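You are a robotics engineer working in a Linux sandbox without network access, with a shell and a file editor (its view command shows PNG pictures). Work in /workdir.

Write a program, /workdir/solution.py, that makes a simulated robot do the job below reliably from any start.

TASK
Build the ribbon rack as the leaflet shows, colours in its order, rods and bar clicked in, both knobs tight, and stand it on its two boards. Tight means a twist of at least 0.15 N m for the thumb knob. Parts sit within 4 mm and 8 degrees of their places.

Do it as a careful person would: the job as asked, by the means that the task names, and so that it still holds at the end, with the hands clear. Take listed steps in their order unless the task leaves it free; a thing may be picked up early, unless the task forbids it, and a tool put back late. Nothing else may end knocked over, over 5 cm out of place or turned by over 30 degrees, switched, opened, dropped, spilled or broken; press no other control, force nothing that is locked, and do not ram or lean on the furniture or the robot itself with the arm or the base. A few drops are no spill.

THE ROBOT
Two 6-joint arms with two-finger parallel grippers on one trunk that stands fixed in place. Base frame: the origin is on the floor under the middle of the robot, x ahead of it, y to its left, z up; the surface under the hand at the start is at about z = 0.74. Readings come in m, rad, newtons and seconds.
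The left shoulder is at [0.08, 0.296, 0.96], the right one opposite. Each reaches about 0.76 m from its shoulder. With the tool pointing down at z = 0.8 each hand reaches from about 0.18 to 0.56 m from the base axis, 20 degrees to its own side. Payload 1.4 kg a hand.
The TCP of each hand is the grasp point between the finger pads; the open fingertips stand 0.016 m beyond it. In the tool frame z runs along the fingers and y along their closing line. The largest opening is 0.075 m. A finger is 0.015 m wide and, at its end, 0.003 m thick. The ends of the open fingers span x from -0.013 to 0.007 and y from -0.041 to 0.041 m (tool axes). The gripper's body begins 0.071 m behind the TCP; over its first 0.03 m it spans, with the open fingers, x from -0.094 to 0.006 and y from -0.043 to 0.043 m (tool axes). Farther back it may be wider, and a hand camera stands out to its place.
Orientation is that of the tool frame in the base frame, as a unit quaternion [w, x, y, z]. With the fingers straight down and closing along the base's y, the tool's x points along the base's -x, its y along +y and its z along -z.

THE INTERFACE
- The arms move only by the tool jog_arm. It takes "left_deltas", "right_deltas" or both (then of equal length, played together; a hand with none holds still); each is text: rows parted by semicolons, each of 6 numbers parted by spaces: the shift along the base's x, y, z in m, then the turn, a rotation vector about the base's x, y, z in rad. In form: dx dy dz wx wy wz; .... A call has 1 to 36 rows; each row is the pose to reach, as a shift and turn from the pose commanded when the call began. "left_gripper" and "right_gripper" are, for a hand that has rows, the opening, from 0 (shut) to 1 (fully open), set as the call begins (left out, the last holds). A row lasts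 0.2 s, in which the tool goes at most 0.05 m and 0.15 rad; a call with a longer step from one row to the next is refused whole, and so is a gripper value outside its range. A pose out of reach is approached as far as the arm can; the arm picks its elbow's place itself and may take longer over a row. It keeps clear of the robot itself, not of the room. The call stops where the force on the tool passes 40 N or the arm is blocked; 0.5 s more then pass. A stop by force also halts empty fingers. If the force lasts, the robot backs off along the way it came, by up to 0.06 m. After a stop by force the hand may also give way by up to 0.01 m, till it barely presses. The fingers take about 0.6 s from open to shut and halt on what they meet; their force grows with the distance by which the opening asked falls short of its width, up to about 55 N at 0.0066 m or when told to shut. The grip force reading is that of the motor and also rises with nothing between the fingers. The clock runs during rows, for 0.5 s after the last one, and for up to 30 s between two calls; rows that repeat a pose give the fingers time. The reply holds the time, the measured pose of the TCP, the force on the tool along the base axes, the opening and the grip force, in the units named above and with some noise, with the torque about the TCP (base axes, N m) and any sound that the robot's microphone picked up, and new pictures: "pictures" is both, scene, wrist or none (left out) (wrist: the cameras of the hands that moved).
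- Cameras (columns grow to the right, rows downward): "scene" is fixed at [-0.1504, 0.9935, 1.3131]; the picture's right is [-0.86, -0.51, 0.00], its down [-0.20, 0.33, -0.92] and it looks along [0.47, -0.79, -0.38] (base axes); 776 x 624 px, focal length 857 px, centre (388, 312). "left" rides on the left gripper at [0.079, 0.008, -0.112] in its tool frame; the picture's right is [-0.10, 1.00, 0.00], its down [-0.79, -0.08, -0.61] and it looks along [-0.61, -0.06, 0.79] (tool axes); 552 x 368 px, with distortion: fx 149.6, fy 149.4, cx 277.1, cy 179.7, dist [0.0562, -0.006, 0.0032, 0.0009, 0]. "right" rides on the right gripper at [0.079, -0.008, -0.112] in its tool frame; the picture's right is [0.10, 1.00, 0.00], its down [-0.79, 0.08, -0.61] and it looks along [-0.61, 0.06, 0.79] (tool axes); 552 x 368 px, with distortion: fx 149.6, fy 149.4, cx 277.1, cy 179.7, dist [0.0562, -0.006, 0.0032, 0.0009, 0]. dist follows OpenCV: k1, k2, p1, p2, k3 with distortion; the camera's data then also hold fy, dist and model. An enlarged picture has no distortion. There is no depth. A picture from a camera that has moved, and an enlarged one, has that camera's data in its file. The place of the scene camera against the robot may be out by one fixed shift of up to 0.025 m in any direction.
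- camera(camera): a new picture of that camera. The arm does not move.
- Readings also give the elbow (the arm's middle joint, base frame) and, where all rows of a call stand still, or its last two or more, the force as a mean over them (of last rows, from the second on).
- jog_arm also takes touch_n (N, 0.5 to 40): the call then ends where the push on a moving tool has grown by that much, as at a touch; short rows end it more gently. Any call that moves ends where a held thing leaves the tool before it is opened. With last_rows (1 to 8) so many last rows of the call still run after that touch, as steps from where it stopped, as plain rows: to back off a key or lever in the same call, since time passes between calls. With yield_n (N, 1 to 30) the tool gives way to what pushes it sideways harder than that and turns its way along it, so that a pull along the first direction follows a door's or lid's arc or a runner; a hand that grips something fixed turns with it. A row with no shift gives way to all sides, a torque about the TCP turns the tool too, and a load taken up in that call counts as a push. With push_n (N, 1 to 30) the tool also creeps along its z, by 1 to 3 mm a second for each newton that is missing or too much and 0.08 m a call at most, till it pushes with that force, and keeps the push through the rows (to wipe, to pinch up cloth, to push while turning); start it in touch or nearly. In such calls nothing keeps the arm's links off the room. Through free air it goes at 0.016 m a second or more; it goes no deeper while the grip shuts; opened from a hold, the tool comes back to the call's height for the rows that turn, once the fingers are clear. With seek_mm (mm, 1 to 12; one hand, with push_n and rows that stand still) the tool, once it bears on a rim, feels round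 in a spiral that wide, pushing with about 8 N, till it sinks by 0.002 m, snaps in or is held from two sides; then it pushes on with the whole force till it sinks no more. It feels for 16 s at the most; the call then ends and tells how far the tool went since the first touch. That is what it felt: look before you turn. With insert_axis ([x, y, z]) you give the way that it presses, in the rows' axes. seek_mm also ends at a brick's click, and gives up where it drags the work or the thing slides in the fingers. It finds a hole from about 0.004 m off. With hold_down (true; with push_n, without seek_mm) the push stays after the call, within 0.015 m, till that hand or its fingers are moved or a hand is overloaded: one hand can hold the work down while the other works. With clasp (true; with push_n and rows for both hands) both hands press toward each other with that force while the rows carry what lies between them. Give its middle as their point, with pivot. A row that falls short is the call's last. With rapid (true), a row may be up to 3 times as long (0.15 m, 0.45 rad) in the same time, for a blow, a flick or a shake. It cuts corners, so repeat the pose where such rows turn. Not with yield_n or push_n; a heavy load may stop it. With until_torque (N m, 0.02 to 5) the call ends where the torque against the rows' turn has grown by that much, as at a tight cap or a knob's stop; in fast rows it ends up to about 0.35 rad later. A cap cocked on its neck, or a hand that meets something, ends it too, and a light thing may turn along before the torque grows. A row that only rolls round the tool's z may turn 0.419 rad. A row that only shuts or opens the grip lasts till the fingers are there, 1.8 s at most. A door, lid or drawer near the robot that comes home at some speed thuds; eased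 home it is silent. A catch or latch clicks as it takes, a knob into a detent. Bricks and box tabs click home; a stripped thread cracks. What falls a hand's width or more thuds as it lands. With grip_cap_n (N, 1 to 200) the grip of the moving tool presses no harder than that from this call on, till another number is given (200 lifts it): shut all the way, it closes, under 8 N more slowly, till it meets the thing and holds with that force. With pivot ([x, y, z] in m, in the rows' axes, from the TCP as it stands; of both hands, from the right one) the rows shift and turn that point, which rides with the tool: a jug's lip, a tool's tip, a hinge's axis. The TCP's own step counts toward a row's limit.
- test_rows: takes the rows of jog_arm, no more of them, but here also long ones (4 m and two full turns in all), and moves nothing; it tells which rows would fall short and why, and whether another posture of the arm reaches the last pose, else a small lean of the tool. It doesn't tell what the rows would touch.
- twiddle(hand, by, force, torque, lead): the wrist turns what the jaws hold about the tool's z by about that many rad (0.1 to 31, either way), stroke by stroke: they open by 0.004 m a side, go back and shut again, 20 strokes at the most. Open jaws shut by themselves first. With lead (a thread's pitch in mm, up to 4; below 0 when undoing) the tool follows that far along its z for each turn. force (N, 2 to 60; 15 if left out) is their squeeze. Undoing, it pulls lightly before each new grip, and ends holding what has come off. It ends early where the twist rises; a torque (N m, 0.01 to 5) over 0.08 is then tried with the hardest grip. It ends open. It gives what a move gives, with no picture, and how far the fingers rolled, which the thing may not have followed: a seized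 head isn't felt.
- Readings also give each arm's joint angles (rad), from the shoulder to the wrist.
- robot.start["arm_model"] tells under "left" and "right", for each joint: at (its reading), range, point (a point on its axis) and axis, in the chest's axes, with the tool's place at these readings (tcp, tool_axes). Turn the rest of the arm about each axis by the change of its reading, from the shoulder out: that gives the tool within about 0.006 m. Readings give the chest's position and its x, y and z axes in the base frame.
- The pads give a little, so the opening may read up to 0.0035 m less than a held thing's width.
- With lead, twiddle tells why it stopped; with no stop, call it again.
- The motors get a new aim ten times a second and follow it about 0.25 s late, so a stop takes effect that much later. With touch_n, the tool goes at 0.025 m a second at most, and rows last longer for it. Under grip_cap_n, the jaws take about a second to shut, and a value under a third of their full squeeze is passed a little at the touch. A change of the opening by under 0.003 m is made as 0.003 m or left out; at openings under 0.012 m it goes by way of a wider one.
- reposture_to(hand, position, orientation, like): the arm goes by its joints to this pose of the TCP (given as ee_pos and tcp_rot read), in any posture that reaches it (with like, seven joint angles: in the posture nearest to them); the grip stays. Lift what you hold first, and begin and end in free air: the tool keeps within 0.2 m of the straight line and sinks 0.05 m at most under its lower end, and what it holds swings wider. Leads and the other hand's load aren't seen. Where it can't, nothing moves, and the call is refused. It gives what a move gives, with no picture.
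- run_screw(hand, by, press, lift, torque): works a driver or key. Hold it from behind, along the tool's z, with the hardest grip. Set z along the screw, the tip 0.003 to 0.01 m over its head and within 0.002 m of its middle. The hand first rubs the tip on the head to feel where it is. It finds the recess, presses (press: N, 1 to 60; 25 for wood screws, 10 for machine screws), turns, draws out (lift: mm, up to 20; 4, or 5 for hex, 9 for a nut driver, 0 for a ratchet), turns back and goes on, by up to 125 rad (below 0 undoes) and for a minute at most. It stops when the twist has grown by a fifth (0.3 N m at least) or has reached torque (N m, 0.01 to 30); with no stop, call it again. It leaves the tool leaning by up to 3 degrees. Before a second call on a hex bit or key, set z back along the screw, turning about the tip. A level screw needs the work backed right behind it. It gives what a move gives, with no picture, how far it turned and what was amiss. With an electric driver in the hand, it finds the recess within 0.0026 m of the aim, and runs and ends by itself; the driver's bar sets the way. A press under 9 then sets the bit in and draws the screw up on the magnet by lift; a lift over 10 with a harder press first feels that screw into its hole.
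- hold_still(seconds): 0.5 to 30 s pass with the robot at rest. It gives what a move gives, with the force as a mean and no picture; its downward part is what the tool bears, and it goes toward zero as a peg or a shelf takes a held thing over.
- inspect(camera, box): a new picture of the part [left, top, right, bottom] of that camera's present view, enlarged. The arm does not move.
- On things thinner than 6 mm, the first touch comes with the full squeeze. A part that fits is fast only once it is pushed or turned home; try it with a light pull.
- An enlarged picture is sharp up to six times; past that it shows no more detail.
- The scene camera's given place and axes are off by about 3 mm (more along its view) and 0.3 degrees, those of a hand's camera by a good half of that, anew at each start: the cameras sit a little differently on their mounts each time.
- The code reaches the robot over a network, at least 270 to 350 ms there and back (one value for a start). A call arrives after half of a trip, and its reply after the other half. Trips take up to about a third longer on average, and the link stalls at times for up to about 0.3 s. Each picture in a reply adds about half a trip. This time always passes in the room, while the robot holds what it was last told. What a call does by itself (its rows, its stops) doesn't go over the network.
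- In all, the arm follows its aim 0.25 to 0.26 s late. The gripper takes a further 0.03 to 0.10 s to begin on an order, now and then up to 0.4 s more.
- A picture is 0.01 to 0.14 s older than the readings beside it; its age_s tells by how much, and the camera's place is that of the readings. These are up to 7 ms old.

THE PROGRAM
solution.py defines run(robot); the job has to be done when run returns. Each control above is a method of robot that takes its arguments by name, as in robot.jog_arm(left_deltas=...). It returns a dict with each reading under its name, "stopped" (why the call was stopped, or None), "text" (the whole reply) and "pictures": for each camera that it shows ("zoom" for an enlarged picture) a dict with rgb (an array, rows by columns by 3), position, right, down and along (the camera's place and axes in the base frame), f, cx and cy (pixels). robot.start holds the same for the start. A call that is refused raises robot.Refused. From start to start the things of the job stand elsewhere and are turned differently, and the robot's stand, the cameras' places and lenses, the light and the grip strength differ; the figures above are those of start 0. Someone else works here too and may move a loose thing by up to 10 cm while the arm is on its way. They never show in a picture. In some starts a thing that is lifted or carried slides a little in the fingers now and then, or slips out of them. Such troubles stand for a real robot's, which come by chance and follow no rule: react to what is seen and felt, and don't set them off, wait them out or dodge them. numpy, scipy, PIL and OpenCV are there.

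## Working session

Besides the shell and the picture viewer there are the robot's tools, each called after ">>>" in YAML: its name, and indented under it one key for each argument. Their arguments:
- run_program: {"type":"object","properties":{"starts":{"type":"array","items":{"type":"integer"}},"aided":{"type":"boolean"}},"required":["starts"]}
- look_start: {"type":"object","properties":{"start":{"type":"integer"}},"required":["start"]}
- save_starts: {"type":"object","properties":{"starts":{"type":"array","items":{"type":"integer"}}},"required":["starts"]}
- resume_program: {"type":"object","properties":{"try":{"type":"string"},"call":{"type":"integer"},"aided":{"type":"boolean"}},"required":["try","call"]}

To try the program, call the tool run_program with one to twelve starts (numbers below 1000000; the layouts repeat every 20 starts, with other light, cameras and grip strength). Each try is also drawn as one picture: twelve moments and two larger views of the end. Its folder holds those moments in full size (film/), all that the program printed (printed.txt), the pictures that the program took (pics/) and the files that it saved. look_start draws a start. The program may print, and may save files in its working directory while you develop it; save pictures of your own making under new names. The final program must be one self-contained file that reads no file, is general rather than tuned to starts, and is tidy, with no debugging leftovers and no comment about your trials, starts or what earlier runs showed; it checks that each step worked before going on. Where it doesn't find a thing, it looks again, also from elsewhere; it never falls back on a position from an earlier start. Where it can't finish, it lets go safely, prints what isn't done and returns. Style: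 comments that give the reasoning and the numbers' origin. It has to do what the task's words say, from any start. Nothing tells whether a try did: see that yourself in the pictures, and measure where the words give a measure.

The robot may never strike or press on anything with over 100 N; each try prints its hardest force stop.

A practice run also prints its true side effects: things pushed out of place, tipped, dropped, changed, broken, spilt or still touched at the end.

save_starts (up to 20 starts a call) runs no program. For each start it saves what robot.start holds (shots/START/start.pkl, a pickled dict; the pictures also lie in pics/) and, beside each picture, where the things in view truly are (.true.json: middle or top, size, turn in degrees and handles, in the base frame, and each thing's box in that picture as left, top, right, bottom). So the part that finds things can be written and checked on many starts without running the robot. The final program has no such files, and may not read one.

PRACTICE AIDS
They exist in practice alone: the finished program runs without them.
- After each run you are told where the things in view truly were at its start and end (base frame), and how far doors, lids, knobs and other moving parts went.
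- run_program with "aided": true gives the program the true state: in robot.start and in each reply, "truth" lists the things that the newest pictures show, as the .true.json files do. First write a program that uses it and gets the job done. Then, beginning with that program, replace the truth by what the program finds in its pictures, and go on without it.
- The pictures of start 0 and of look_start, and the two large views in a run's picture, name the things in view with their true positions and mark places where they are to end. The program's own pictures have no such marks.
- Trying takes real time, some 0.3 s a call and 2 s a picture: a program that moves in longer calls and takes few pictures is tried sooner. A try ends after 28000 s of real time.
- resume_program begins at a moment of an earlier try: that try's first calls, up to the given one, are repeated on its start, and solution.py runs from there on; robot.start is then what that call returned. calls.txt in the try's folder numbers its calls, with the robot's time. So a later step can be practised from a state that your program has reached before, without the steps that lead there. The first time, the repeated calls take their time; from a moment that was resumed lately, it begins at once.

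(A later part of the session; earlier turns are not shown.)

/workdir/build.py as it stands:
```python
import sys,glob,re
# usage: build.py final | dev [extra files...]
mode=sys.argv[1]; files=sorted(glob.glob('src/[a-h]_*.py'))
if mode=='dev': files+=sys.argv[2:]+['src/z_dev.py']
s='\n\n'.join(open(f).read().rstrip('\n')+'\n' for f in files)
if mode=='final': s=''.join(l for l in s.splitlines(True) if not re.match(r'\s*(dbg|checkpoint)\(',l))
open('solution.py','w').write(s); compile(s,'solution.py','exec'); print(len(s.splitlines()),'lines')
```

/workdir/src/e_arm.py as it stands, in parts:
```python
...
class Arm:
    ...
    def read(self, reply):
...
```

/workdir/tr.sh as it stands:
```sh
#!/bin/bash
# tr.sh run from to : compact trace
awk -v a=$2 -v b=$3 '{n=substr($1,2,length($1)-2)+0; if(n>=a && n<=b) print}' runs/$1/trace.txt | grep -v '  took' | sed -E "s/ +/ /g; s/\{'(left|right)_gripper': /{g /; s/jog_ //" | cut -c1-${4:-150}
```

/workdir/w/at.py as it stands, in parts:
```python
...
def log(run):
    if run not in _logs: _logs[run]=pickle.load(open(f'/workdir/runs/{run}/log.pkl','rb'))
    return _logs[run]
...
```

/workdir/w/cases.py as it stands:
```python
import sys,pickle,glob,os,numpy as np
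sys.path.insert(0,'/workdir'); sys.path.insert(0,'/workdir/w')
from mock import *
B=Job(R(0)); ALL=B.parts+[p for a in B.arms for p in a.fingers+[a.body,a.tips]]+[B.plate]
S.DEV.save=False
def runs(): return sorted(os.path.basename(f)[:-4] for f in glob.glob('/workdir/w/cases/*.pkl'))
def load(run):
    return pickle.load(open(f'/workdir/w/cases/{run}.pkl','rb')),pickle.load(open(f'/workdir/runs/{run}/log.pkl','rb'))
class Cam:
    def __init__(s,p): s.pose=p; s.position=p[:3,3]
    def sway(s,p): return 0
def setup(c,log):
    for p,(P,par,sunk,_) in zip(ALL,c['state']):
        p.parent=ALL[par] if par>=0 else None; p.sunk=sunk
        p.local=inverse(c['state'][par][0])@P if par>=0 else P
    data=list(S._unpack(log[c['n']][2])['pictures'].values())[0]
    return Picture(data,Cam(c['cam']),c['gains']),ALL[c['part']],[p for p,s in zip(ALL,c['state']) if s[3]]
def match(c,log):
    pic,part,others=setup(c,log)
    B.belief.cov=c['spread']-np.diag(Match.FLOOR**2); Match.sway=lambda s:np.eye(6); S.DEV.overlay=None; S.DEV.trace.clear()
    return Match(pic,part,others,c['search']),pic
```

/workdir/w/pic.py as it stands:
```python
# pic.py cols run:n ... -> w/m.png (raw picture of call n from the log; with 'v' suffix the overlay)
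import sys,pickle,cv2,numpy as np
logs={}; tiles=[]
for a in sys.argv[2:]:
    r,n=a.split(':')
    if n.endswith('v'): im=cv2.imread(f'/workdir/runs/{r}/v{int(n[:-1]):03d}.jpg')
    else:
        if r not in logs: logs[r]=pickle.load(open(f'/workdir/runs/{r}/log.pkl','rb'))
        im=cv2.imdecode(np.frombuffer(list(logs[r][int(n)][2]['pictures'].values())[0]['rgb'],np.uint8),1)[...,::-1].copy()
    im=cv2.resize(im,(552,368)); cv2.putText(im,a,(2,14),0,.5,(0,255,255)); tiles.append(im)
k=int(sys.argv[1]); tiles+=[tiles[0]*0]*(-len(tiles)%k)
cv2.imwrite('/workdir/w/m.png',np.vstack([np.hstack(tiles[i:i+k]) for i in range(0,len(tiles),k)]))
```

>>> run_program:
  starts: [41,46,48,50,51,52,53,54,56,59]
  aided: true

```text
start 41: the program ran to its end; ended at 1746 s after 674 calls; force stops 0; side effects: none; picture: runs/033_start41/film.png
truly, at the start (base frame, m): rack end board middle [0.475, -0.083, 0.747], turned 115.0 degrees; closing board middle [0.375, -0.253, 0.751], turned -92.0 degrees; ribbon roll middle [0.366, 0.083, 0.753], turned -90.0 degrees; ribbon roll middle [0.53, 0.167, 0.755], turned -90.0 degrees; ribbon roll middle [0.284, 0.167, 0.756], turned -90.0 degrees; ribbon roll middle [0.448, 0.083, 0.757], turned -90.0 degrees; ribbon roll middle [0.366, 0.167, 0.757], turned -90.0 degrees; ribbon roll middle [0.284, 0.083, 0.756], turned -90.0 degrees; ribbon roll middle [0.448, 0.167, 0.755], turned -90.0 degrees; ribbon roll middle [0.53, 0.083, 0.753], turned -90.0 degrees; reel rod middle [0.52, -0.295, 0.81], turned -92.0 degrees; thumb knob middle [0.501, -0.438, 0.747], turned -62.0 degrees; reel rod middle [0.518, -0.35, 0.81], turned -92.0 degrees; thumb knob middle [0.464, -0.338, 0.751], turned 87.0 degrees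; guide bar middle [0.522, -0.24, 0.804], turned -92.0 degrees; rod tray middle [0.408, -0.291, 0.749], turned -92.0 degrees
truly, at the end (base frame, m): rack end board middle [0.32, 0.007, 0.77], turned 5.0 degrees; closing board middle [0.322, -0.099, 0.77], turned 178.0 degrees; ribbon roll middle [0.304, -0.01, 0.772], turned -179.0 degrees; ribbon roll middle [0.304, -0.03, 0.772], turned -179.0 degrees; ribbon roll middle [0.305, -0.053, 0.772], turned -179.0 degrees; ribbon roll middle [0.305, -0.078, 0.772], turned -179.0 degrees; ribbon roll middle [0.37, -0.012, 0.772], turned -179.0 degrees; ribbon roll middle [0.371, -0.037, 0.772], turned 1.0 degrees; ribbon roll middle [0.371, -0.06, 0.772], turned -179.0 degrees; ribbon roll middle [0.372, -0.08, 0.772], turned -179.0 degrees; reel rod middle [0.305, -0.053, 0.772], turned 1.0 degrees; thumb knob middle [0.306, -0.114, 0.772], turned 1.0 degrees; reel rod middle [0.371, -0.052, 0.773], turned 1.0 degrees; thumb knob middle [0.372, -0.113, 0.773], turned -179.0 degrees; guide bar middle [0.253, -0.048, 0.772], turned -179.0 degrees; rod tray middle [0.408, -0.291, 0.749], turned -92.0 degrees
While clicking the guide bar into the bar hole: the guide bar lies oddly in the fingers.
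While clicking the guide bar into the bar hole: the guide bar lies oddly in the fingers.
While clicking the guide bar into the bar hole: the guide bar lies oddly in the fingers.
While putting on the closing board: the closing board is not where it was.
The rack is built and stands on its boards.
calls 674 pics 282 cpu 75

start 46: the program ran to its end; ended at 1669 s after 653 calls; force stops 0; side effects: none; picture: runs/033_start46/film.png
truly, at the start (base frame, m): rack end board middle [0.327, -0.006, 0.747], turned -139.0 degrees; closing board middle [0.288, -0.175, 0.751], turned -90.0 degrees; ribbon roll middle [0.303, 0.181, 0.753], turned -85.0 degrees; ribbon roll middle [0.458, 0.28, 0.755], turned -85.0 degrees; ribbon roll middle [0.213, 0.257, 0.756], turned -85.0 degrees; ribbon roll middle [0.384, 0.189, 0.757], turned -85.0 degrees; ribbon roll middle [0.295, 0.265, 0.757], turned -85.0 degrees; ribbon roll middle [0.221, 0.173, 0.756], turned -85.0 degrees; ribbon roll middle [0.376, 0.272, 0.755], turned -85.0 degrees; ribbon roll middle [0.466, 0.196, 0.753], turned -85.0 degrees; reel rod middle [0.434, -0.212, 0.81], turned -90.0 degrees; thumb knob middle [0.361, -0.25, 0.751], turned 59.0 degrees; reel rod middle [0.434, -0.267, 0.81], turned -90.0 degrees; thumb knob middle [0.256, -0.36, 0.747], turned -178.0 degrees; guide bar middle [0.434, -0.157, 0.804], turned -90.0 degrees; reel tray middle [0.34, 0.227, 0.745], turned -85.0 degrees
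truly, at the end (base frame, m): rack end board middle [0.328, 0.061, 0.769], turned 31.0 degrees; closing board middle [0.329, -0.044, 0.769], turned 179.0 degrees; ribbon roll middle [0.312, 0.045, 0.771], turned 0.0 degrees; ribbon roll middle [0.312, 0.025, 0.771], turned -179.0 degrees; ribbon roll middle [0.312, 0.002, 0.771], turned -179.0 degrees; ribbon roll middle [0.313, -0.023, 0.771], turned -179.0 degrees; ribbon roll middle [0.378, 0.042, 0.771], turned -179.0 degrees; ribbon roll middle [0.378, 0.017, 0.771], turned 1.0 degrees; ribbon roll middle [0.378, -0.006, 0.771], turned -179.0 degrees; ribbon roll middle [0.378, -0.026, 0.771], turned -179.0 degrees; reel rod middle [0.378, 0.002, 0.772], turned 1.0 degrees; thumb knob middle [0.313, -0.059, 0.772], turned 1.0 degrees; reel rod middle [0.312, 0.002, 0.772], turned 1.0 degrees; thumb knob middle [0.379, -0.058, 0.772], turned 0.0 degrees; guide bar middle [0.26, 0.008, 0.772], turned 1.0 degrees; rod tray middle [0.322, -0.212, 0.749], turned -90.0 degrees
While screwing a knob onto the far rod: the teal board is not where it was.
The rack is built and stands on its boards.
calls 653 pics 257 cpu 60

start 48: the program ran to its end; ended at 1616 s after 632 calls; force stops 0; side effects: none; picture: runs/033_start48/film.png
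truly, at the start (base frame, m): rack end board middle [0.405, 0.016, 0.747], turned -105.0 degrees; closing board middle [0.38, -0.126, 0.751], turned -99.0 degrees; ribbon roll middle [0.351, 0.193, 0.753], turned -94.0 degrees; ribbon roll middle [0.521, 0.264, 0.755], turned -94.0 degrees; ribbon roll middle [0.276, 0.283, 0.756], turned -94.0 degrees; ribbon roll middle [0.433, 0.187, 0.757], turned -94.0 degrees; ribbon roll middle [0.357, 0.277, 0.757], turned -94.0 degrees; ribbon roll middle [0.269, 0.199, 0.756], turned -94.0 degrees; ribbon roll middle [0.439, 0.27, 0.755], turned -94.0 degrees; ribbon roll middle [0.514, 0.18, 0.753], turned -94.0 degrees; reel rod middle [0.518, -0.186, 0.81], turned -99.0 degrees; thumb knob middle [0.407, -0.242, 0.751], turned 146.0 degrees; reel rod middle [0.509, -0.24, 0.81], turned -99.0 degrees; thumb knob middle [0.281, -0.351, 0.747], turned -138.0 degrees; guide bar middle [0.527, -0.132, 0.804], turned -99.0 degrees; reel tray middle [0.395, 0.232, 0.745], turned -94.0 degrees
truly, at the end (base frame, m): rack end board middle [0.327, 0.079, 0.769], turned 6.0 degrees; closing board middle [0.327, -0.027, 0.77], turned 178.0 degrees; ribbon roll middle [0.311, 0.063, 0.772], turned 180.0 degrees; ribbon roll middle [0.311, 0.043, 0.772], turned 180.0 degrees; ribbon roll middle [0.311, 0.02, 0.772], turned 180.0 degrees; ribbon roll middle [0.311, -0.005, 0.772], turned 180.0 degrees; ribbon roll middle [0.378, 0.059, 0.772], turned 180.0 degrees; ribbon roll middle [0.377, 0.034, 0.772], turned -180.0 degrees; ribbon roll middle [0.377, 0.011, 0.772], turned 180.0 degrees; ribbon roll middle [0.377, -0.009, 0.772], turned 180.0 degrees; reel rod middle [0.377, 0.02, 0.773], turned 0.0 degrees; thumb knob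 middle [0.311, -0.041, 0.772], turned 180.0 degrees; reel rod middle [0.311, 0.02, 0.772], turned 0.0 degrees; thumb knob middle [0.377, -0.041, 0.773], turned 0.0 degrees; guide bar middle [0.259, 0.027, 0.772], turned 0.0 degrees; reel tray middle [0.395, 0.232, 0.745], turned -94.0 degrees
The rack is built and stands on its boards.
calls 632 pics 246 cpu 60

start 50: the program ran to its end; ended at 1588 s after 620 calls; force stops 0; side effects: none; picture: runs/033_start50/film.png
truly, at the start (base frame, m): rack end board middle [0.296, -0.037, 0.747], turned -49.0 degrees; closing board middle [0.308, -0.187, 0.751], turned -90.0 degrees; ribbon roll middle [0.314, 0.119, 0.753], turned -87.0 degrees; ribbon roll middle [0.474, 0.21, 0.755], turned -87.0 degrees; ribbon roll middle [0.228, 0.199, 0.756], turned -87.0 degrees; ribbon roll middle [0.396, 0.123, 0.757], turned -87.0 degrees; ribbon roll middle [0.31, 0.203, 0.757], turned -87.0 degrees; ribbon roll middle [0.232, 0.115, 0.756], turned -87.0 degrees; ribbon roll middle [0.392, 0.207, 0.755], turned -87.0 degrees; ribbon roll middle [0.478, 0.126, 0.753], turned -87.0 degrees; reel rod middle [0.454, -0.225, 0.81], turned -90.0 degrees; thumb knob middle [0.237, -0.28, 0.751], turned -61.0 degrees; reel rod middle [0.453, -0.28, 0.81], turned -90.0 degrees; thumb knob middle [0.36, -0.405, 0.747], turned -65.0 degrees; guide bar middle [0.454, -0.17, 0.804], turned -90.0 degrees; reel tray middle [0.353, 0.163, 0.745], turned -87.0 degrees
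truly, at the end (base frame, m): rack end board middle [0.323, 0.039, 0.769], turned 88.0 degrees; closing board middle [0.323, -0.067, 0.769], turned 154.0 degrees; ribbon roll middle [0.307, 0.023, 0.771], turned 0.0 degrees; ribbon roll middle [0.307, 0.003, 0.771], turned 180.0 degrees; ribbon roll middle [0.307, -0.02, 0.771], turned -180.0 degrees; ribbon roll middle [0.307, -0.045, 0.771], turned 180.0 degrees; ribbon roll middle [0.373, 0.019, 0.771], turned 179.0 degrees; ribbon roll middle [0.373, -0.006, 0.771], turned 0.0 degrees; ribbon roll middle [0.373, -0.029, 0.771], turned 180.0 degrees; ribbon roll middle [0.373, -0.049, 0.771], turned -180.0 degrees; reel rod middle [0.307, -0.02, 0.772], turned 0.0 degrees; thumb knob middle [0.307, -0.081, 0.772], turned 180.0 degrees; reel rod middle [0.373, -0.02, 0.772], turned 0.0 degrees; thumb knob middle [0.373, -0.081, 0.772], turned 0.0 degrees; guide bar middle [0.255, -0.014, 0.772], turned 0.0 degrees; rod tray middle [0.341, -0.225, 0.749], turned -90.0 degrees
The rack is built and stands on its boards.
calls 620 pics 244 cpu 56

start 51: the program ran to its end; ended at 1627 s after 629 calls; force stops 0; side effects: none; picture: runs/033_start51/film.png
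truly, at the start (base frame, m): rack end board middle [0.294, -0.083, 0.747], turned -38.0 degrees; closing board middle [0.311, -0.268, 0.751], turned -90.0 degrees; ribbon roll middle [0.312, 0.082, 0.753], turned -88.0 degrees; ribbon roll middle [0.472, 0.173, 0.755], turned -88.0 degrees; ribbon roll middle [0.226, 0.162, 0.756], turned -88.0 degrees; ribbon roll middle [0.394, 0.085, 0.757], turned -88.0 degrees; ribbon roll middle [0.308, 0.166, 0.757], turned -88.0 degrees; ribbon roll middle [0.23, 0.078, 0.756], turned -88.0 degrees; ribbon roll middle [0.39, 0.169, 0.755], turned -88.0 degrees; ribbon roll middle [0.476, 0.089, 0.753], turned -88.0 degrees; reel rod middle [0.457, -0.305, 0.81], turned -90.0 degrees; thumb knob middle [0.318, -0.436, 0.747], turned 54.0 degrees; reel rod middle [0.457, -0.36, 0.81], turned -90.0 degrees; thumb knob middle [0.234, -0.45, 0.747], turned 58.0 degrees; guide bar middle [0.457, -0.25, 0.804], turned -90.0 degrees; rod tray middle [0.345, -0.305, 0.749], turned -90.0 degrees
truly, at the end (base frame, m): rack end board middle [0.313, -0.004, 0.769], turned 5.0 degrees; closing board middle [0.311, -0.11, 0.769], turned 177.0 degrees; ribbon roll middle [0.296, -0.02, 0.772], turned -1.0 degrees; ribbon roll middle [0.296, -0.04, 0.772], turned 179.0 degrees; ribbon roll middle [0.296, -0.063, 0.772], turned 179.0 degrees; ribbon roll middle [0.295, -0.088, 0.772], turned 179.0 degrees; ribbon roll middle [0.362, -0.025, 0.772], turned 179.0 degrees; ribbon roll middle [0.362, -0.05, 0.772], turned -1.0 degrees; ribbon roll middle [0.361, -0.073, 0.772], turned 179.0 degrees; ribbon roll middle [0.361, -0.093, 0.772], turned 179.0 degrees; reel rod middle [0.362, -0.064, 0.773], turned -1.0 degrees; thumb knob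 middle [0.361, -0.125, 0.773], turned 179.0 degrees; reel rod middle [0.296, -0.063, 0.772], turned -1.0 degrees; thumb knob middle [0.295, -0.124, 0.772], turned 179.0 degrees; guide bar middle [0.244, -0.056, 0.772], turned -1.0 degrees; rod tray middle [0.345, -0.305, 0.749], turned -90.0 degrees
While clicking the guide bar into the bar hole: the guide bar lies oddly in the fingers.
While clicking the guide bar into the bar hole: the guide bar lies oddly in the fingers.
The rack is built and stands on its boards.
calls 629 pics 265 cpu 61

start 52: the program ran to its end; ended at 1536 s after 608 calls; force stops 0; side effects: none; picture: runs/033_start52/film.png
truly, at the start (base frame, m): rack end board middle [0.38, -0.046, 0.747], turned 108.0 degrees; closing board middle [0.351, -0.219, 0.751], turned -94.0 degrees; ribbon roll middle [0.344, 0.116, 0.753], turned -92.0 degrees; ribbon roll middle [0.511, 0.194, 0.755], turned -92.0 degrees; ribbon roll middle [0.265, 0.204, 0.756], turned -92.0 degrees; ribbon roll middle [0.426, 0.113, 0.757], turned -92.0 degrees; ribbon roll middle [0.347, 0.2, 0.757], turned -92.0 degrees; ribbon roll middle [0.262, 0.12, 0.756], turned -92.0 degrees; ribbon roll middle [0.429, 0.197, 0.755], turned -92.0 degrees; ribbon roll middle [0.508, 0.11, 0.753], turned -92.0 degrees; reel rod middle [0.495, -0.265, 0.81], turned -94.0 degrees; thumb knob middle [0.542, -0.44, 0.747], turned 160.0 degrees; reel rod middle [0.491, -0.32, 0.81], turned -94.0 degrees; thumb knob middle [0.412, -0.464, 0.747], turned -131.0 degrees; guide bar middle [0.498, -0.21, 0.804], turned -94.0 degrees; reel tray middle [0.387, 0.157, 0.745], turned -92.0 degrees
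truly, at the end (base frame, m): rack end board middle [0.317, 0.038, 0.769], turned 85.0 degrees; closing board middle [0.317, -0.068, 0.769], turned 175.0 degrees; ribbon roll middle [0.302, 0.022, 0.771], turned 177.0 degrees; ribbon roll middle [0.301, 0.002, 0.771], turned -180.0 degrees; ribbon roll middle [0.302, -0.021, 0.771], turned 0.0 degrees; ribbon roll middle [0.302, -0.046, 0.771], turned -180.0 degrees; ribbon roll middle [0.368, 0.019, 0.771], turned -180.0 degrees; ribbon roll middle [0.368, -0.006, 0.771], turned 0.0 degrees; ribbon roll middle [0.368, -0.029, 0.771], turned -180.0 degrees; ribbon roll middle [0.368, -0.049, 0.771], turned -180.0 degrees; reel rod middle [0.302, -0.021, 0.772], turned 0.0 degrees; thumb knob middle [0.302, -0.082, 0.772], turned -180.0 degrees; reel rod middle [0.368, -0.021, 0.772], turned 0.0 degrees; thumb knob middle [0.368, -0.082, 0.772], turned 1.0 degrees; guide bar middle [0.25, -0.015, 0.772], turned 0.0 degrees; rod tray middle [0.383, -0.258, 0.749], turned -94.0 degrees
The rack is built and stands on its boards.
calls 608 pics 246 cpu 58

start 53: the program ran to its end; ended at 1785 s after 671 calls; force stops 0; side effects: none; picture: runs/033_start53/film.png
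truly, at the start (base frame, m): rack end board middle [0.484, -0.036, 0.747], turned 158.0 degrees; closing board middle [0.333, -0.198, 0.751], turned -89.0 degrees; ribbon roll middle [0.348, 0.137, 0.753], turned -92.0 degrees; ribbon roll middle [0.515, 0.214, 0.755], turned -92.0 degrees; ribbon roll middle [0.269, 0.224, 0.756], turned -92.0 degrees; ribbon roll middle [0.43, 0.134, 0.757], turned -92.0 degrees; ribbon roll middle [0.351, 0.221, 0.757], turned -92.0 degrees; ribbon roll middle [0.266, 0.141, 0.756], turned -92.0 degrees; ribbon roll middle [0.433, 0.218, 0.755], turned -92.0 degrees; ribbon roll middle [0.511, 0.13, 0.753], turned -92.0 degrees; reel rod middle [0.48, -0.232, 0.81], turned -89.0 degrees; thumb knob middle [0.533, -0.364, 0.747], turned -107.0 degrees; reel rod middle [0.481, -0.287, 0.81], turned -89.0 degrees; thumb knob middle [0.436, -0.414, 0.747], turned 35.0 degrees; guide bar middle [0.479, -0.177, 0.804], turned -89.0 degrees; reel tray middle [0.39, 0.177, 0.745], turned -92.0 degrees
truly, at the end (base frame, m): rack end board middle [0.323, 0.059, 0.769], turned 90.0 degrees; closing board middle [0.323, -0.047, 0.769], turned 113.0 degrees; ribbon roll middle [0.307, 0.042, 0.771], turned 180.0 degrees; ribbon roll middle [0.307, 0.022, 0.771], turned -180.0 degrees; ribbon roll middle [0.307, -0.001, 0.771], turned 1.0 degrees; ribbon roll middle [0.308, -0.026, 0.771], turned 180.0 degrees; ribbon roll middle [0.373, 0.039, 0.771], turned -180.0 degrees; ribbon roll middle [0.373, 0.014, 0.771], turned 1.0 degrees; ribbon roll middle [0.373, -0.009, 0.771], turned -180.0 degrees; ribbon roll middle [0.374, -0.029, 0.771], turned -180.0 degrees; reel rod middle [0.307, -0.001, 0.772], turned 1.0 degrees; thumb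 knob middle [0.374, -0.061, 0.771], turned 1.0 degrees; reel rod middle [0.373, 0.0, 0.772], turned 1.0 degrees; thumb knob middle [0.308, -0.062, 0.771], turned -1.0 degrees; guide bar middle [0.255, 0.005, 0.772], turned 1.0 degrees; rod tray middle [0.368, -0.234, 0.749], turned -89.0 degrees
While screwing a knob onto the far rod: there is no room for the hand at the knob.
The rack is built and stands on its boards.
calls 671 pics 271 cpu 62

start 54: the program ran to its end; ended at 1709 s after 683 calls; force stops 0; side effects: none; picture: runs/033_start54/film.png
truly, at the start (base frame, m): rack end board middle [0.343, 0.007, 0.747], turned -67.0 degrees; closing board middle [0.307, -0.209, 0.751], turned -88.0 degrees; ribbon roll middle [0.311, 0.169, 0.753], turned -90.0 degrees; ribbon roll middle [0.475, 0.252, 0.755], turned -90.0 degrees; ribbon roll middle [0.229, 0.253, 0.756], turned -90.0 degrees; ribbon roll middle [0.393, 0.168, 0.757], turned -90.0 degrees; ribbon roll middle [0.311, 0.253, 0.757], turned -90.0 degrees; ribbon roll middle [0.229, 0.169, 0.756], turned -90.0 degrees; ribbon roll middle [0.393, 0.252, 0.755], turned -90.0 degrees; ribbon roll middle [0.475, 0.168, 0.753], turned -90.0 degrees; reel rod middle [0.454, -0.242, 0.81], turned -88.0 degrees; thumb knob middle [0.289, -0.419, 0.747], turned -146.0 degrees; reel rod middle [0.455, -0.297, 0.81], turned -88.0 degrees; thumb knob middle [0.514, -0.342, 0.747], turned -72.0 degrees; guide bar middle [0.452, -0.187, 0.804], turned -88.0 degrees; reel tray middle [0.352, 0.211, 0.745], turned -90.0 degrees
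truly, at the end (base frame, m): rack end board middle [0.324, 0.058, 0.769], turned 6.0 degrees; closing board middle [0.323, -0.048, 0.77], turned 178.0 degrees; ribbon roll middle [0.308, 0.042, 0.772], turned -161.0 degrees; ribbon roll middle [0.308, 0.022, 0.772], turned 180.0 degrees; ribbon roll middle [0.307, -0.001, 0.772], turned 180.0 degrees; ribbon roll middle [0.307, -0.026, 0.772], turned 180.0 degrees; ribbon roll middle [0.374, 0.038, 0.772], turned 0.0 degrees; ribbon roll middle [0.374, 0.013, 0.772], turned 0.0 degrees; ribbon roll middle [0.374, -0.01, 0.772], turned 180.0 degrees; ribbon roll middle [0.373, -0.03, 0.772], turned 180.0 degrees; reel rod middle [0.307, -0.001, 0.772], turned 0.0 degrees; thumb knob middle [0.373, -0.063, 0.773], turned 0.0 degrees; reel rod middle [0.373, -0.002, 0.773], turned 0.0 degrees; thumb knob middle [0.307, -0.062, 0.772], turned 180.0 degrees; guide bar middle [0.255, 0.005, 0.772], turned 0.0 degrees; rod tray middle [0.342, -0.245, 0.749], turned -89.0 degrees
While clicking the guide bar into the bar hole: the guide bar lies oddly in the fingers.
While screwing a knob onto the middle rod: the knob is not where it was.
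The rack is built and stands on its boards.
calls 683 pics 278 cpu 64

start 56: the program ran to its end; ended at 1562 s after 603 calls; force stops 0; side effects: none; picture: runs/033_start56/film.png
truly, at the start (base frame, m): rack end board middle [0.356, 0.019, 0.747], turned 142.0 degrees; closing board middle [0.316, -0.154, 0.751], turned -92.0 degrees; ribbon roll middle [0.309, 0.216, 0.753], turned -89.0 degrees; ribbon roll middle [0.471, 0.303, 0.755], turned -89.0 degrees; ribbon roll middle [0.225, 0.298, 0.756], turned -89.0 degrees; ribbon roll middle [0.391, 0.217, 0.757], turned -89.0 degrees; ribbon roll middle [0.307, 0.3, 0.757], turned -89.0 degrees; ribbon roll middle [0.227, 0.214, 0.756], turned -89.0 degrees; ribbon roll middle [0.389, 0.301, 0.755], turned -89.0 degrees; ribbon roll middle [0.473, 0.219, 0.753], turned -89.0 degrees; reel rod middle [0.461, -0.196, 0.81], turned -92.0 degrees; thumb knob middle [0.235, -0.332, 0.747], turned -113.0 degrees; reel rod middle [0.459, -0.251, 0.81], turned -92.0 degrees; thumb knob middle [0.25, -0.247, 0.751], turned -73.0 degrees; guide bar middle [0.463, -0.141, 0.804], turned -92.0 degrees; reel tray middle [0.349, 0.258, 0.745], turned -89.0 degrees
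truly, at the end (base frame, m): rack end board middle [0.315, 0.063, 0.769], turned 87.0 degrees; closing board middle [0.315, -0.043, 0.769], turned 167.0 degrees; ribbon roll middle [0.298, 0.047, 0.771], turned -180.0 degrees; ribbon roll middle [0.299, 0.027, 0.771], turned -179.0 degrees; ribbon roll middle [0.299, 0.004, 0.771], turned -179.0 degrees; ribbon roll middle [0.3, -0.021, 0.771], turned -180.0 degrees; ribbon roll middle [0.365, 0.044, 0.771], turned -180.0 degrees; ribbon roll middle [0.365, 0.019, 0.771], turned 1.0 degrees; ribbon roll middle [0.366, -0.004, 0.771], turned -179.0 degrees; ribbon roll middle [0.366, -0.024, 0.771], turned -179.0 degrees; reel rod middle [0.299, 0.004, 0.772], turned 1.0 degrees; thumb knob middle [0.366, -0.057, 0.772], turned -179.0 degrees; reel rod middle [0.365, 0.004, 0.772], turned 1.0 degrees; thumb knob middle [0.3, -0.057, 0.772], turned -179.0 degrees; guide bar middle [0.247, 0.01, 0.772], turned 1.0 degrees; rod tray middle [0.349, -0.193, 0.749], turned -92.0 degrees
The rack is built and stands on its boards.
calls 603 pics 244 cpu 56

start 59: the program ran to its end; ended at 1457 s after 589 calls; force stops 0; side effects: none; picture: runs/033_start59/film.png
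truly, at the start (base frame, m): rack end board middle [0.391, -0.009, 0.747], turned 35.0 degrees; closing board middle [0.312, -0.179, 0.751], turned -93.0 degrees; ribbon roll middle [0.306, 0.17, 0.753], turned -91.0 degrees; ribbon roll middle [0.472, 0.25, 0.755], turned -91.0 degrees; ribbon roll middle [0.226, 0.256, 0.756], turned -91.0 degrees; ribbon roll middle [0.388, 0.168, 0.757], turned -91.0 degrees; ribbon roll middle [0.308, 0.254, 0.757], turned -91.0 degrees; ribbon roll middle [0.224, 0.172, 0.756], turned -91.0 degrees; ribbon roll middle [0.39, 0.252, 0.755], turned -91.0 degrees; ribbon roll middle [0.47, 0.166, 0.753], turned -91.0 degrees; reel rod middle [0.456, -0.224, 0.81], turned -93.0 degrees; thumb knob middle [0.237, -0.412, 0.747], turned -69.0 degrees; reel rod middle [0.453, -0.279, 0.81], turned -93.0 degrees; thumb knob middle [0.316, -0.369, 0.747], turned 11.0 degrees; guide bar middle [0.459, -0.169, 0.804], turned -93.0 degrees; reel tray middle [0.348, 0.211, 0.745], turned -91.0 degrees
truly, at the end (base frame, m): rack end board middle [0.322, 0.059, 0.769], turned 6.0 degrees; closing board middle [0.321, -0.047, 0.769], turned 177.0 degrees; ribbon roll middle [0.306, 0.043, 0.772], turned 180.0 degrees; ribbon roll middle [0.306, 0.023, 0.772], turned 180.0 degrees; ribbon roll middle [0.305, 0.0, 0.772], turned 180.0 degrees; ribbon roll middle [0.305, -0.025, 0.772], turned 180.0 degrees; ribbon roll middle [0.372, 0.038, 0.772], turned 0.0 degrees; ribbon roll middle [0.372, 0.013, 0.772], turned 0.0 degrees; ribbon roll middle [0.371, -0.01, 0.772], turned 180.0 degrees; ribbon roll middle [0.371, -0.03, 0.772], turned 180.0 degrees; reel rod middle [0.372, -0.001, 0.773], turned 0.0 degrees; thumb knob middle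 [0.305, -0.062, 0.772], turned 180.0 degrees; reel rod middle [0.306, -0.001, 0.772], turned 0.0 degrees; thumb knob middle [0.371, -0.062, 0.773], turned 0.0 degrees; guide bar middle [0.254, 0.006, 0.772], turned 0.0 degrees; rod tray middle [0.344, -0.218, 0.749], turned -93.0 degrees
The rack is built and stands on its boards.
calls 589 pics 245 cpu 56
```

```bash
cd /workdir; for s in 41 51 54; do echo == $s; n=$(grep -m1 "oddly" runs/033_start$s/trace.txt | sed -E 's/^\[([0-9]+)\].*/\1/'); ./tr.sh 033_start$s $((n-7)) $((n+8)) 130; done
```

```text
== 41
[71] ~ r 30r [ 205.5 -231.5 108.6] 43.0° {g 0.367} -> [ 519.4 -239.2 899. ] F [1. 1. 1.] w 27.5 t123 
[72] match guide bar q 0.67 n 176 s 4.0 mm [-3.1 1.1 2.1] deg [-0.6 0.9 -0.1] f 677
[73] ~ r 16r [ -1.4 1.6 -70.1] 1.3° {'touch_n': 6} -> [ 517.6 -237.5 827.8] F [ 0. -0. 0.] w 27.5 t130 
[74] match guide bar q 0.76 n 185 s 1.8 mm [-1.3 -0.6 -0.9] deg [-0.1 0.3 0. ] f 494
[75] ~ r 1r [0. 0. 0.] 0.0° {g 0.0} -> [ 517.2 -237.5 827.8] F [-0. -0. 0.] w 9.7 t132 
[76] ~ r 7r [-0.4 0.2 24.9] 0.2° -> [ 515.6 -237.6 848.2] F [ 1. 1. -1.] w 9.7 t134 
[77] match guide bar q 0.48 n 103 s 1.6 mm [-0.8 0.8 -1.2] deg [-0.8 -0.7 -0. ] f 465
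[78] match guide bar q 0.45 n 93 s 0.5 mm [-1.6 1.3 0.3] deg [-1.5 -2.2 -0. ] f 422
[78] MISHAP the guide bar lies oddly in the fingers
[79] match guide bar q 0.51 n 104 s 1.9 mm [-0.3 0.7 -1.8] deg [-0.4 -0. -0. ] f 465
[80] match guide bar q 0.47 n 92 s 0.3 mm [-0.6 0.9 -1.2] deg [-0.7 -0.6 -0. ] f 422
[80] MISHAP the guide bar lies oddly in the fingers
[81] match guide bar q 0.54 n 101 s 1.9 mm [-0.2 0.6 -1.8] deg [-0.5 -0.1 -0. ] f 465
[82] match guide bar q 0.41 n 88 s 0.4 mm [ 1.1 0.1 -1.8] deg [-0.8 -0.9 0. ] f 422
[82] MISHAP the guide bar lies oddly in the fingers
[83] ~ r 16r [-179.3 70.1 7.3] 1.6° -> [ 337.8 -167. 859.6] F [0. 0. 0.] w 9.7 t142 
[84] ~ r 30r [ 0. -0. -42.8] 0.2° {'touch_n': 4} -> [ 337.3 -167.3 820.8] F [-1. 0. 2.] w 9.7 t148 stopped in row 24 (right hand):
[85] ~ r 4r [ 0. 0. -0.] 0.0° -> [ 337.9 -168.3 820.8] F [-1. 1. 4.] w 9.7 t150 
[86] ~ r 1r [0. 0. 0.] 0.0° {g 0.313} -> [ 337.8 -168.1 820.8] F [ 0. 0. -0.] w 23.5 t151 
== 51
[60] ~ r 14r [-3.5 -3.5 0.9] 1.4° -> [ 449.5 -246.7 895. ] F [-0. -0. 0.] w 27.5 t86 
[61] ~ r 16r [ 0.4 -0.7 -70.2] 0.2° {'touch_n': 6} -> [ 450.6 -246.9 826.1] F [ 0. 0. -0.] w 27.5 t92 
[62] match guide bar q 0.61 n 178 s 2.7 mm [-1.5 -0.5 -2. ] deg [-0.2 0.6 0.1] f 508
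[63] ~ r 14r [-1.3 -0.8 -3.4] 0.3° {'touch_n': 6} -> [ 449.3 -248. 822.9] F [-0. 0. -0.] w 27.5 t97 
[64] ~ r 1r [0. 0. 0.] 0.0° {g 0.0} -> [ 449.3 -247.9 822.8] F [-0. -0. -0.] w 9.8 t98 
[65] ~ r 7r [ 0.3 0. 25.2] 0.0° -> [ 448.1 -248.8 843.2] F [-0. -0. -0.] w 9.8 t100 
[66] match guide bar q 0.51 n 100 s 2.7 mm [-0. 0. -2.9] deg [ 0.2 0.4 -0. ] f 472
[67] match guide bar q 0.58 n 95 s 0.4 mm [-1.4 0.8 -0.6] deg [-0.4 -0.9 0. ] f 428
[67] MISHAP the guide bar lies oddly in the fingers
[68] match guide bar q 0.67 n 99 s 1.3 mm [-1.6 0.8 -0.1] deg [-0. -0.1 0. ] f 472
[69] ~ r 32r [-200.2 211.9 -2.2] 89.1° -> [249.1 -37.7 844.5] F [ 1. -0. -0.] w 9.8 t110 
[70] match guide bar q 0.49 n 101 s 1.5 mm [-0. -0.4 0.3] deg [ 1.5 -1. -0. ] f 470
[71] match guide bar q 0.53 n 102 s 1.1 mm [-1.8 -3.1 -2.2] deg [-5.9 3.1 -0. ] f 426
[71] MISHAP the guide bar lies oddly in the fingers
[72] match guide bar q 0.45 n 104 s 0.9 mm [ 0.2 -0. -0.7] deg [ 0.3 -0.4 -0. ] f 470
[73] match guide bar q 0.89 n 87 s 1.4 mm [ 3.4 6.4 -0.7] deg [ 0.6 -0.4 -0.1] f 426
[74] ~ r 20r [-2.6 -4.8 1.6] 0.4° -> [247. -42.1 846.8] F [-0. -0. -0.] w 9.8 t118 
[75] match guide bar q 0.86 n 104 s 1.1 mm [ 0.3 0.5 -0.7] deg [ 0.6 -0.3 -0. ] f 486
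== 54
[70] match guide bar q 0.64 n 179 s 0.9 mm [-0.1 0.1 -0.8] deg [ 0. 0.2 -0. ] f 509
[71] ~ r 1r [0. 0. 0.] 0.0° {g 0.0} -> [ 445.8 -184.9 824. ] F [-0. 0. 0.] w 9.7 t107 
[72] ~ r 7r [ 0.4 0.1 25.2] 0.1° -> [ 444.1 -185.2 845.3] F [ 0. -1. -1.] w 9.7 t110 
[73] match guide bar q 0.50 n 99 s 2.2 mm [-1.9 0.1 -0.7] deg [0.1 2.5 0. ] f 479
[74] match guide bar q 0.62 n 104 s 1.6 mm [-6.3 1. 5.3] deg [-0.7 -2.1 0. ] f 435
[75] ~ r 28r [-188.9 178.2 -4.4] 59.6° -> [257.5 -6.8 844.5] F [-0. -0. 0.] w 9.7 t117 
[76] match guide bar q 0.44 n 106 s 3.4 mm [-0. -0.3 -2.1] deg [-2.6 2. -0. ] f 465
[77] match guide bar q 0.47 n 79 s 2.9 mm [ 9.2 10.5 -1.8] deg [ 5.9 -5. -0.1] f 422
[77] MISHAP the guide bar lies oddly in the fingers
[78] match guide bar q 0.48 n 99 s 3.3 mm [-0.2 -0.5 -1.7] deg [-2.6 2. -0. ] f 465
[79] match guide bar q 0.64 n 80 s 3.2 mm [10.3 11.7 -3.8] deg [ 4.9 -4.1 0. ] f 422
[80] ~ r 22r [-4.6 -6.6 5.2] 16.4° -> [252.2 -14. 849. ] F [-1. -1. -1.] w 9.7 t125 
[81] match guide bar q 0.58 n 103 s 2.1 mm [-0.4 -1.1 2.2] deg [-0.5 -0.3 -0.1] f 523
[82] match guide bar q 0.71 n 97 s 2.1 mm [-4.3 -7. 3.6] deg [-9.9 6.4 -0. ] f 467
[83] ~ l 22r [ 37.2 -177.9 -60.8] 91.6° {g 1.0} -> [327.5 264.6 914.2] F [0. 0. 1.] w 75.0 t131 
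[84] match teal board q 0.94 n 348 s 1.0 mm [-1.9 0.6 0.4] deg [-0.1 -0.1 -0. ] f 902
[85] match teal board q 0.95 n 482 s 1.5 mm [-0.1 2.1 -0.1] deg [0.4 0. 0.1] f 598
```

```bash
cd /workdir && for d in runs/024* runs/033*; do echo -n "$d: "; awk '/===== clicking_the_guide/{g=1} /===== clicking_the_rod/{g=0} g && /match guide bar/{printf "%s ", $6}' $d/trace.txt | cut -c1-150; echo; done; python w/pic.py 2 033_start41:77 033_start41:77v 033_start54:76 033_start51:70
```

```text
runs/024_start1: 
runs/024_start18: 0.66 0.67 0.51 0.53 0.88 0.79 0.78 0.81 0.86 0.79 

runs/024_start3: 0.89 0.88 0.93 0.93 0.74 0.90 0.73 0.96 0.91 

runs/024_start5: 0.81 0.79 0.88 0.92 0.71 0.95 0.61 0.92 0.82 

runs/024_start7: 0.62 0.90 0.83 0.95 0.89 0.92 0.78 0.77 0.83 

runs/024_start8: 
runs/033_start41: 0.67 0.76 0.48 0.45 0.51 0.47 0.54 0.41 0.33 0.43 0.38 0.35 0.38 0.45 0.34 0.34 0.40 0.37 0.42 0.38 0.40 0.45 0.48 0.38 0.58 0.49 0.39 0.33 0.49 0.52 

runs/033_start46: 0.92 0.71 0.88 0.87 0.96 0.89 0.99 0.93 0.87 

runs/033_start48: 0.89 0.82 0.85 0.85 0.90 0.84 0.85 0.84 0.85 

runs/033_start50: 0.82 0.87 0.88 0.98 0.84 0.92 0.85 0.93 0.88 0.81 

runs/033_start51: 0.70 0.61 0.51 0.58 0.67 0.49 0.53 0.45 0.89 0.86 0.79 0.88 0.87 0.95 0.80 

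runs/033_start52: 0.85 0.87 0.87 0.93 0.76 0.93 0.87 0.89 0.94 

runs/033_start53: 0.85 0.90 0.89 0.99 0.80 0.93 0.79 0.93 0.97 

runs/033_start54: 0.67 0.64 0.50 0.62 0.44 0.47 0.48 0.64 0.58 0.71 0.70 0.63 0.60 0.73 0.76 0.88 

runs/033_start56: 0.88 0.83 0.89 0.93 0.60 0.91 0.54 0.81 0.85 

runs/033_start59: 0.75 0.90 0.89 0.89 0.81 0.92 0.93 0.97 0.85 
```

View /workdir/w/m.png

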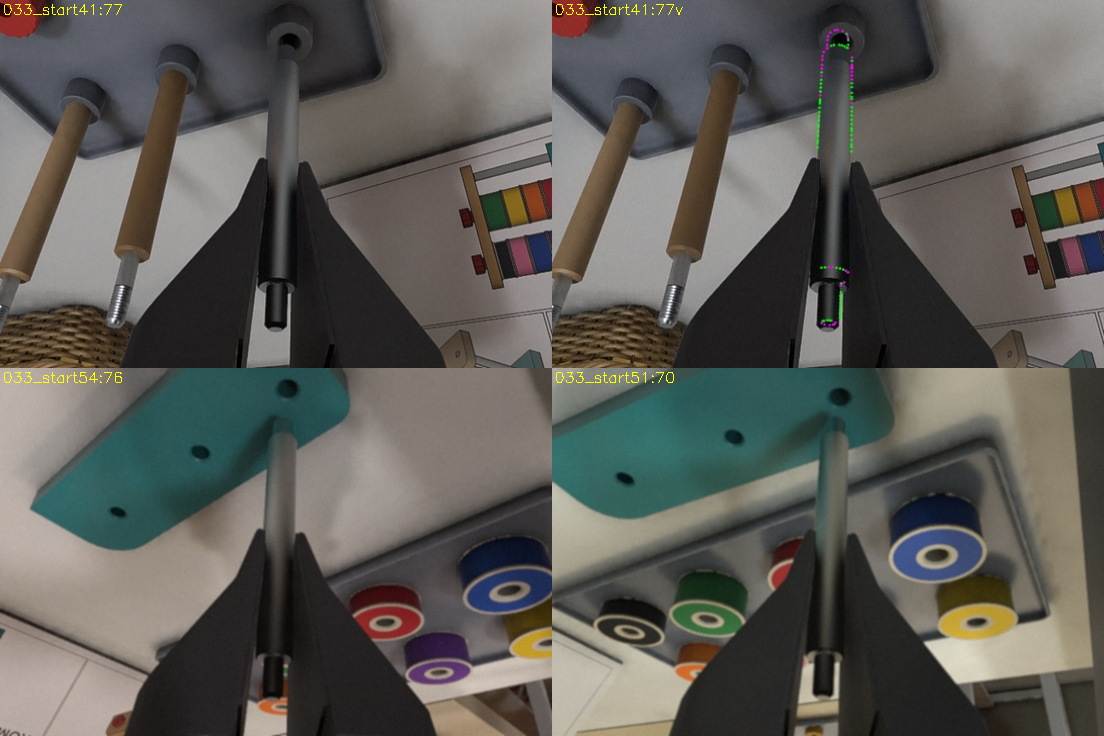

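```bash
cd /workdir && cat w/at.py | head -60; python - <<'EOF'
import cv2,numpy as np,pickle
ims=[]
for run,n in (('033_start41',74),('033_start41',77),('033_start54',76),('033_start54',79),('033_start51',70),('033_start46',None)):
    if n is None:
        import re
        L=[l for l in open(f'runs/{run}/trace.txt') if 'match guide bar' in l]; t=open(f'runs/{run}/trace.txt').read(); t=t[t.index('===== clicking_the_guide'):]
        n=int(re.findall(r'\[(\d+)\]\s+match guide bar',t)[3])
    v=cv2.imread(f'runs/{run}/v{n:03d}.jpg'); ims.append(cv2.resize(v[:,235:335],None,fx=2.4,fy=2.4,interpolation=cv2.INTER_CUBIC))
cv2.imwrite('w/m.png',np.clip(np.hstack(ims)*1.3,0,255))
EOF
```

```text
# at(run, n): job as of the last checkpoint before call n, with the arms as at call n, and the picture of call n
import sys,pickle,glob,numpy as np,cv2
sys.path.insert(0,'/workdir'); sys.path.insert(0,'/workdir/w')
import replay
S=replay.load(); globals().update({k:v for k,v in vars(S).items() if not k.startswith('__')})
S.DEV.save=False
_logs={}
def log(run):
    if run not in _logs: _logs[run]=pickle.load(open(f'/workdir/runs/{run}/log.pkl','rb'))
    return _logs[run]
def at(run,n):
    L=log(run); cks=sorted((int(f.split('/ck')[1].split('_')[0]),f) for f in glob.glob(f'/workdir/runs/{run}/ck*.pkl'))
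    k,f=[c for c in cks if c[0]<n][-1]; job=pickle.load(open(f,'rb'))[0]
    for name,kw,r in L[k+1:n]:
        if isinstance(r,dict) and 'left_ee_pos' in r:
            for arm in job.arms: arm.read(r)
    r=S._unpack(L[n][2]); arm=job.left if L[n][1]['camera']=='left' else job.right; data=list(r['pictures'].values())[0]
    arm.reading=camera_pose(data)@inverse(arm.mount); arm.correct(0)
    return job,arm,Picture(data,arm.camera,arm.gains),r.get('truth')
def overviews(run,a=0,b=10**6): return [i for i,l in enumerate(log(run)) if l[0]=='camera' and a<=i<=b]
def sheet(tiles,k,name='/workdir/w/m.png'):
    tiles=list(tiles); tiles+=[tiles[0]*0]*(-len(tiles)%k)
    cv2.imwrite(name,np.vstack([np.hstack(tiles[i:i+k]) for i in range(0,len(tiles),k)])[...,::-1])[ WARN:0@0.093] global loadsave.cpp:1063 imwrite_ Unsupported depth image for selected encoder is fallbacked to CV_8U.
```

View /workdir/w/m.png

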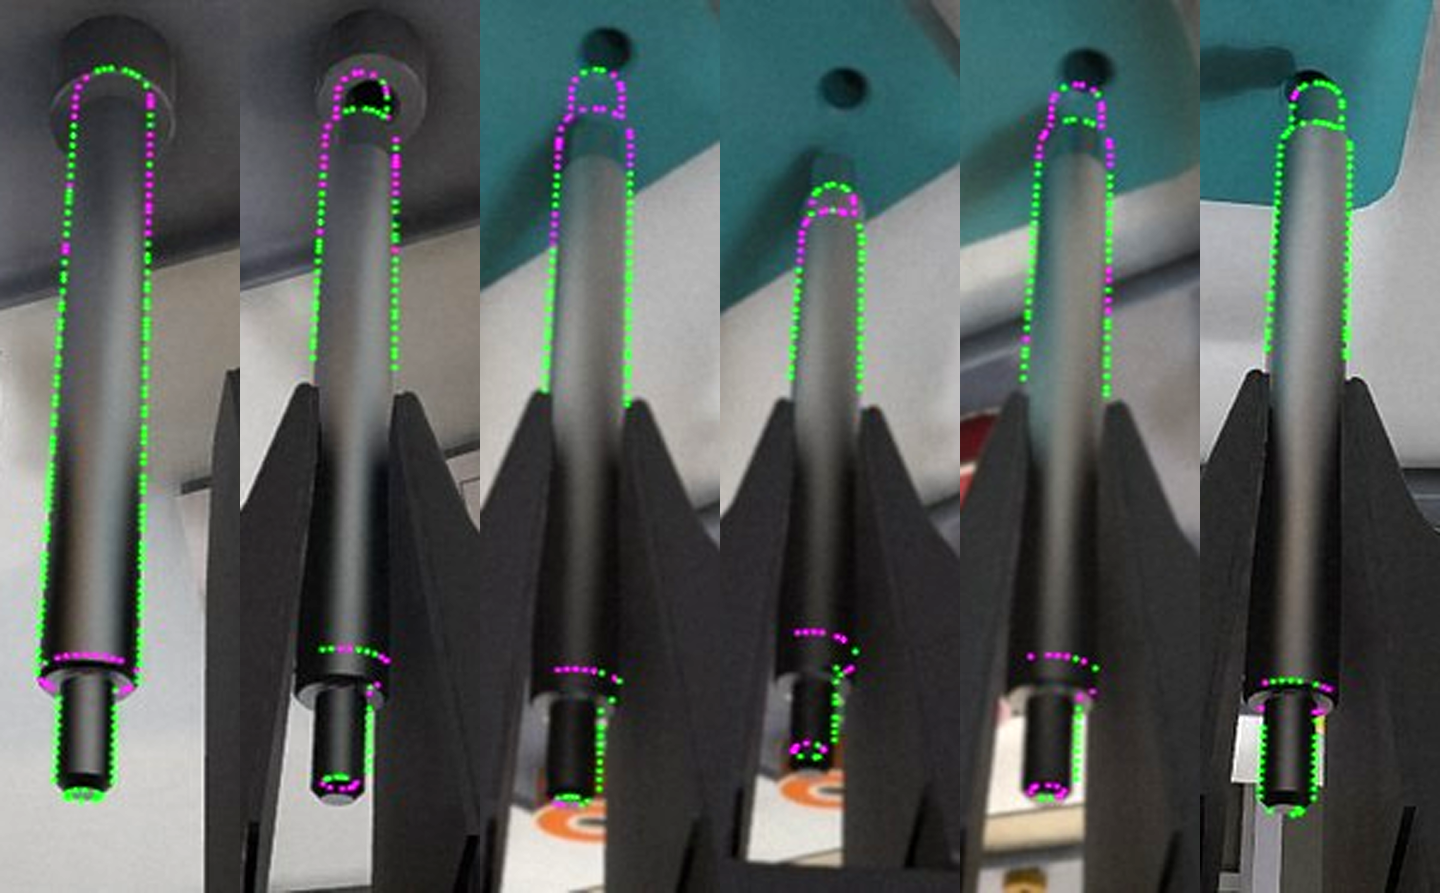

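```bash
cd /workdir/w && python ../build.py dev 2>/dev/null; cd .. && python build.py dev && cd w && python - <<'EOF'
from at import *
L=log('033_start54')
for n in (70,76):
    for t in L[n][2]['truth']:
        if 'bar' in t['name'] or 'end board' in t['name']: print(n,{k:v for k,v in t.items() if k not in('box',)})
EOF
cat reg.py | head -50
```

```text
2073 lines
70 {'name': 'rack end board', 'centre': [0.321, -0.013, 0.747], 'size': [0.058, 0.172, 0.014], 'yaw': -91.0, 'tilt': 0, 'foot_top_z': [0.74, 0.754]}
70 {'name': 'guide bar', 'centre': [0.452, -0.187, 0.804], 'size': [0.011, 0.011, 0.116], 'yaw': -88.0, 'tilt': 0, 'foot_top_z': [0.746, 0.862]}
76 {'name': 'rack end board', 'centre': [0.321, -0.013, 0.747], 'size': [0.058, 0.172, 0.014], 'yaw': -91.0, 'tilt': 0, 'foot_top_z': [0.74, 0.754]}
76 {'name': 'guide bar', 'centre': [0.26, -0.003, 0.822], 'size': [0.011, 0.011, 0.116], 'yaw': -29.0, 'tilt': 2, 'foot_top_z': [0.764, 0.881]}
from cases import *
import collections,multiprocessing as mp
pat=sys.argv[1] if len(sys.argv)>1 else ''
def one(r):
    C,log=load(r); out=[]
    for c in C:
        if pat in c['name'] and c['count']>=10:
            m,_=match(c,log); d=m.twist-c['twist']
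            out.append((r,c['n'],c['name'],c['held'],c['q'],m.quality,np.linalg.norm(d[:3])*1e3,np.degrees(np.linalg.norm(d[3:5])),c['count'],c['surprise'],getattr(m,'surprise',0)))
    return out
with mp.Pool(2) as p: A=sum(p.map(one,runs()),[])
pickle.dump(A,open('reg.pkl','wb'))
D=collections.defaultdict(list)
for a in A: D[a[2],a[3]].append(a[4:6]+a[9:11])
for k,v in sorted(D.items()):
    v=np.array(v); print('%-14s %d %4d'%(*k,len(v)),'old',np.percentile(v[:,0],[2,10,50]),'new',np.percentile(v[:,1],[2,10,50]),'fails',(v[:,0]<.6).sum(),(v[:,1]<.6).sum(),'surprise>2',((v[:,2]>2)&(v[:,0]>=.6)).sum(),((v[:,3]>2)&(v[:,1]>=.6)).sum())
for a in A:
    if a[8]>40 and max(a[4:6])>=.6 and (a[6]>.6 or a[5]<.6): print('%s %d %s %d q %.2f>%.2f d %.1fmm %.1fdeg n %d s %.1f>%.1f'%a)
```

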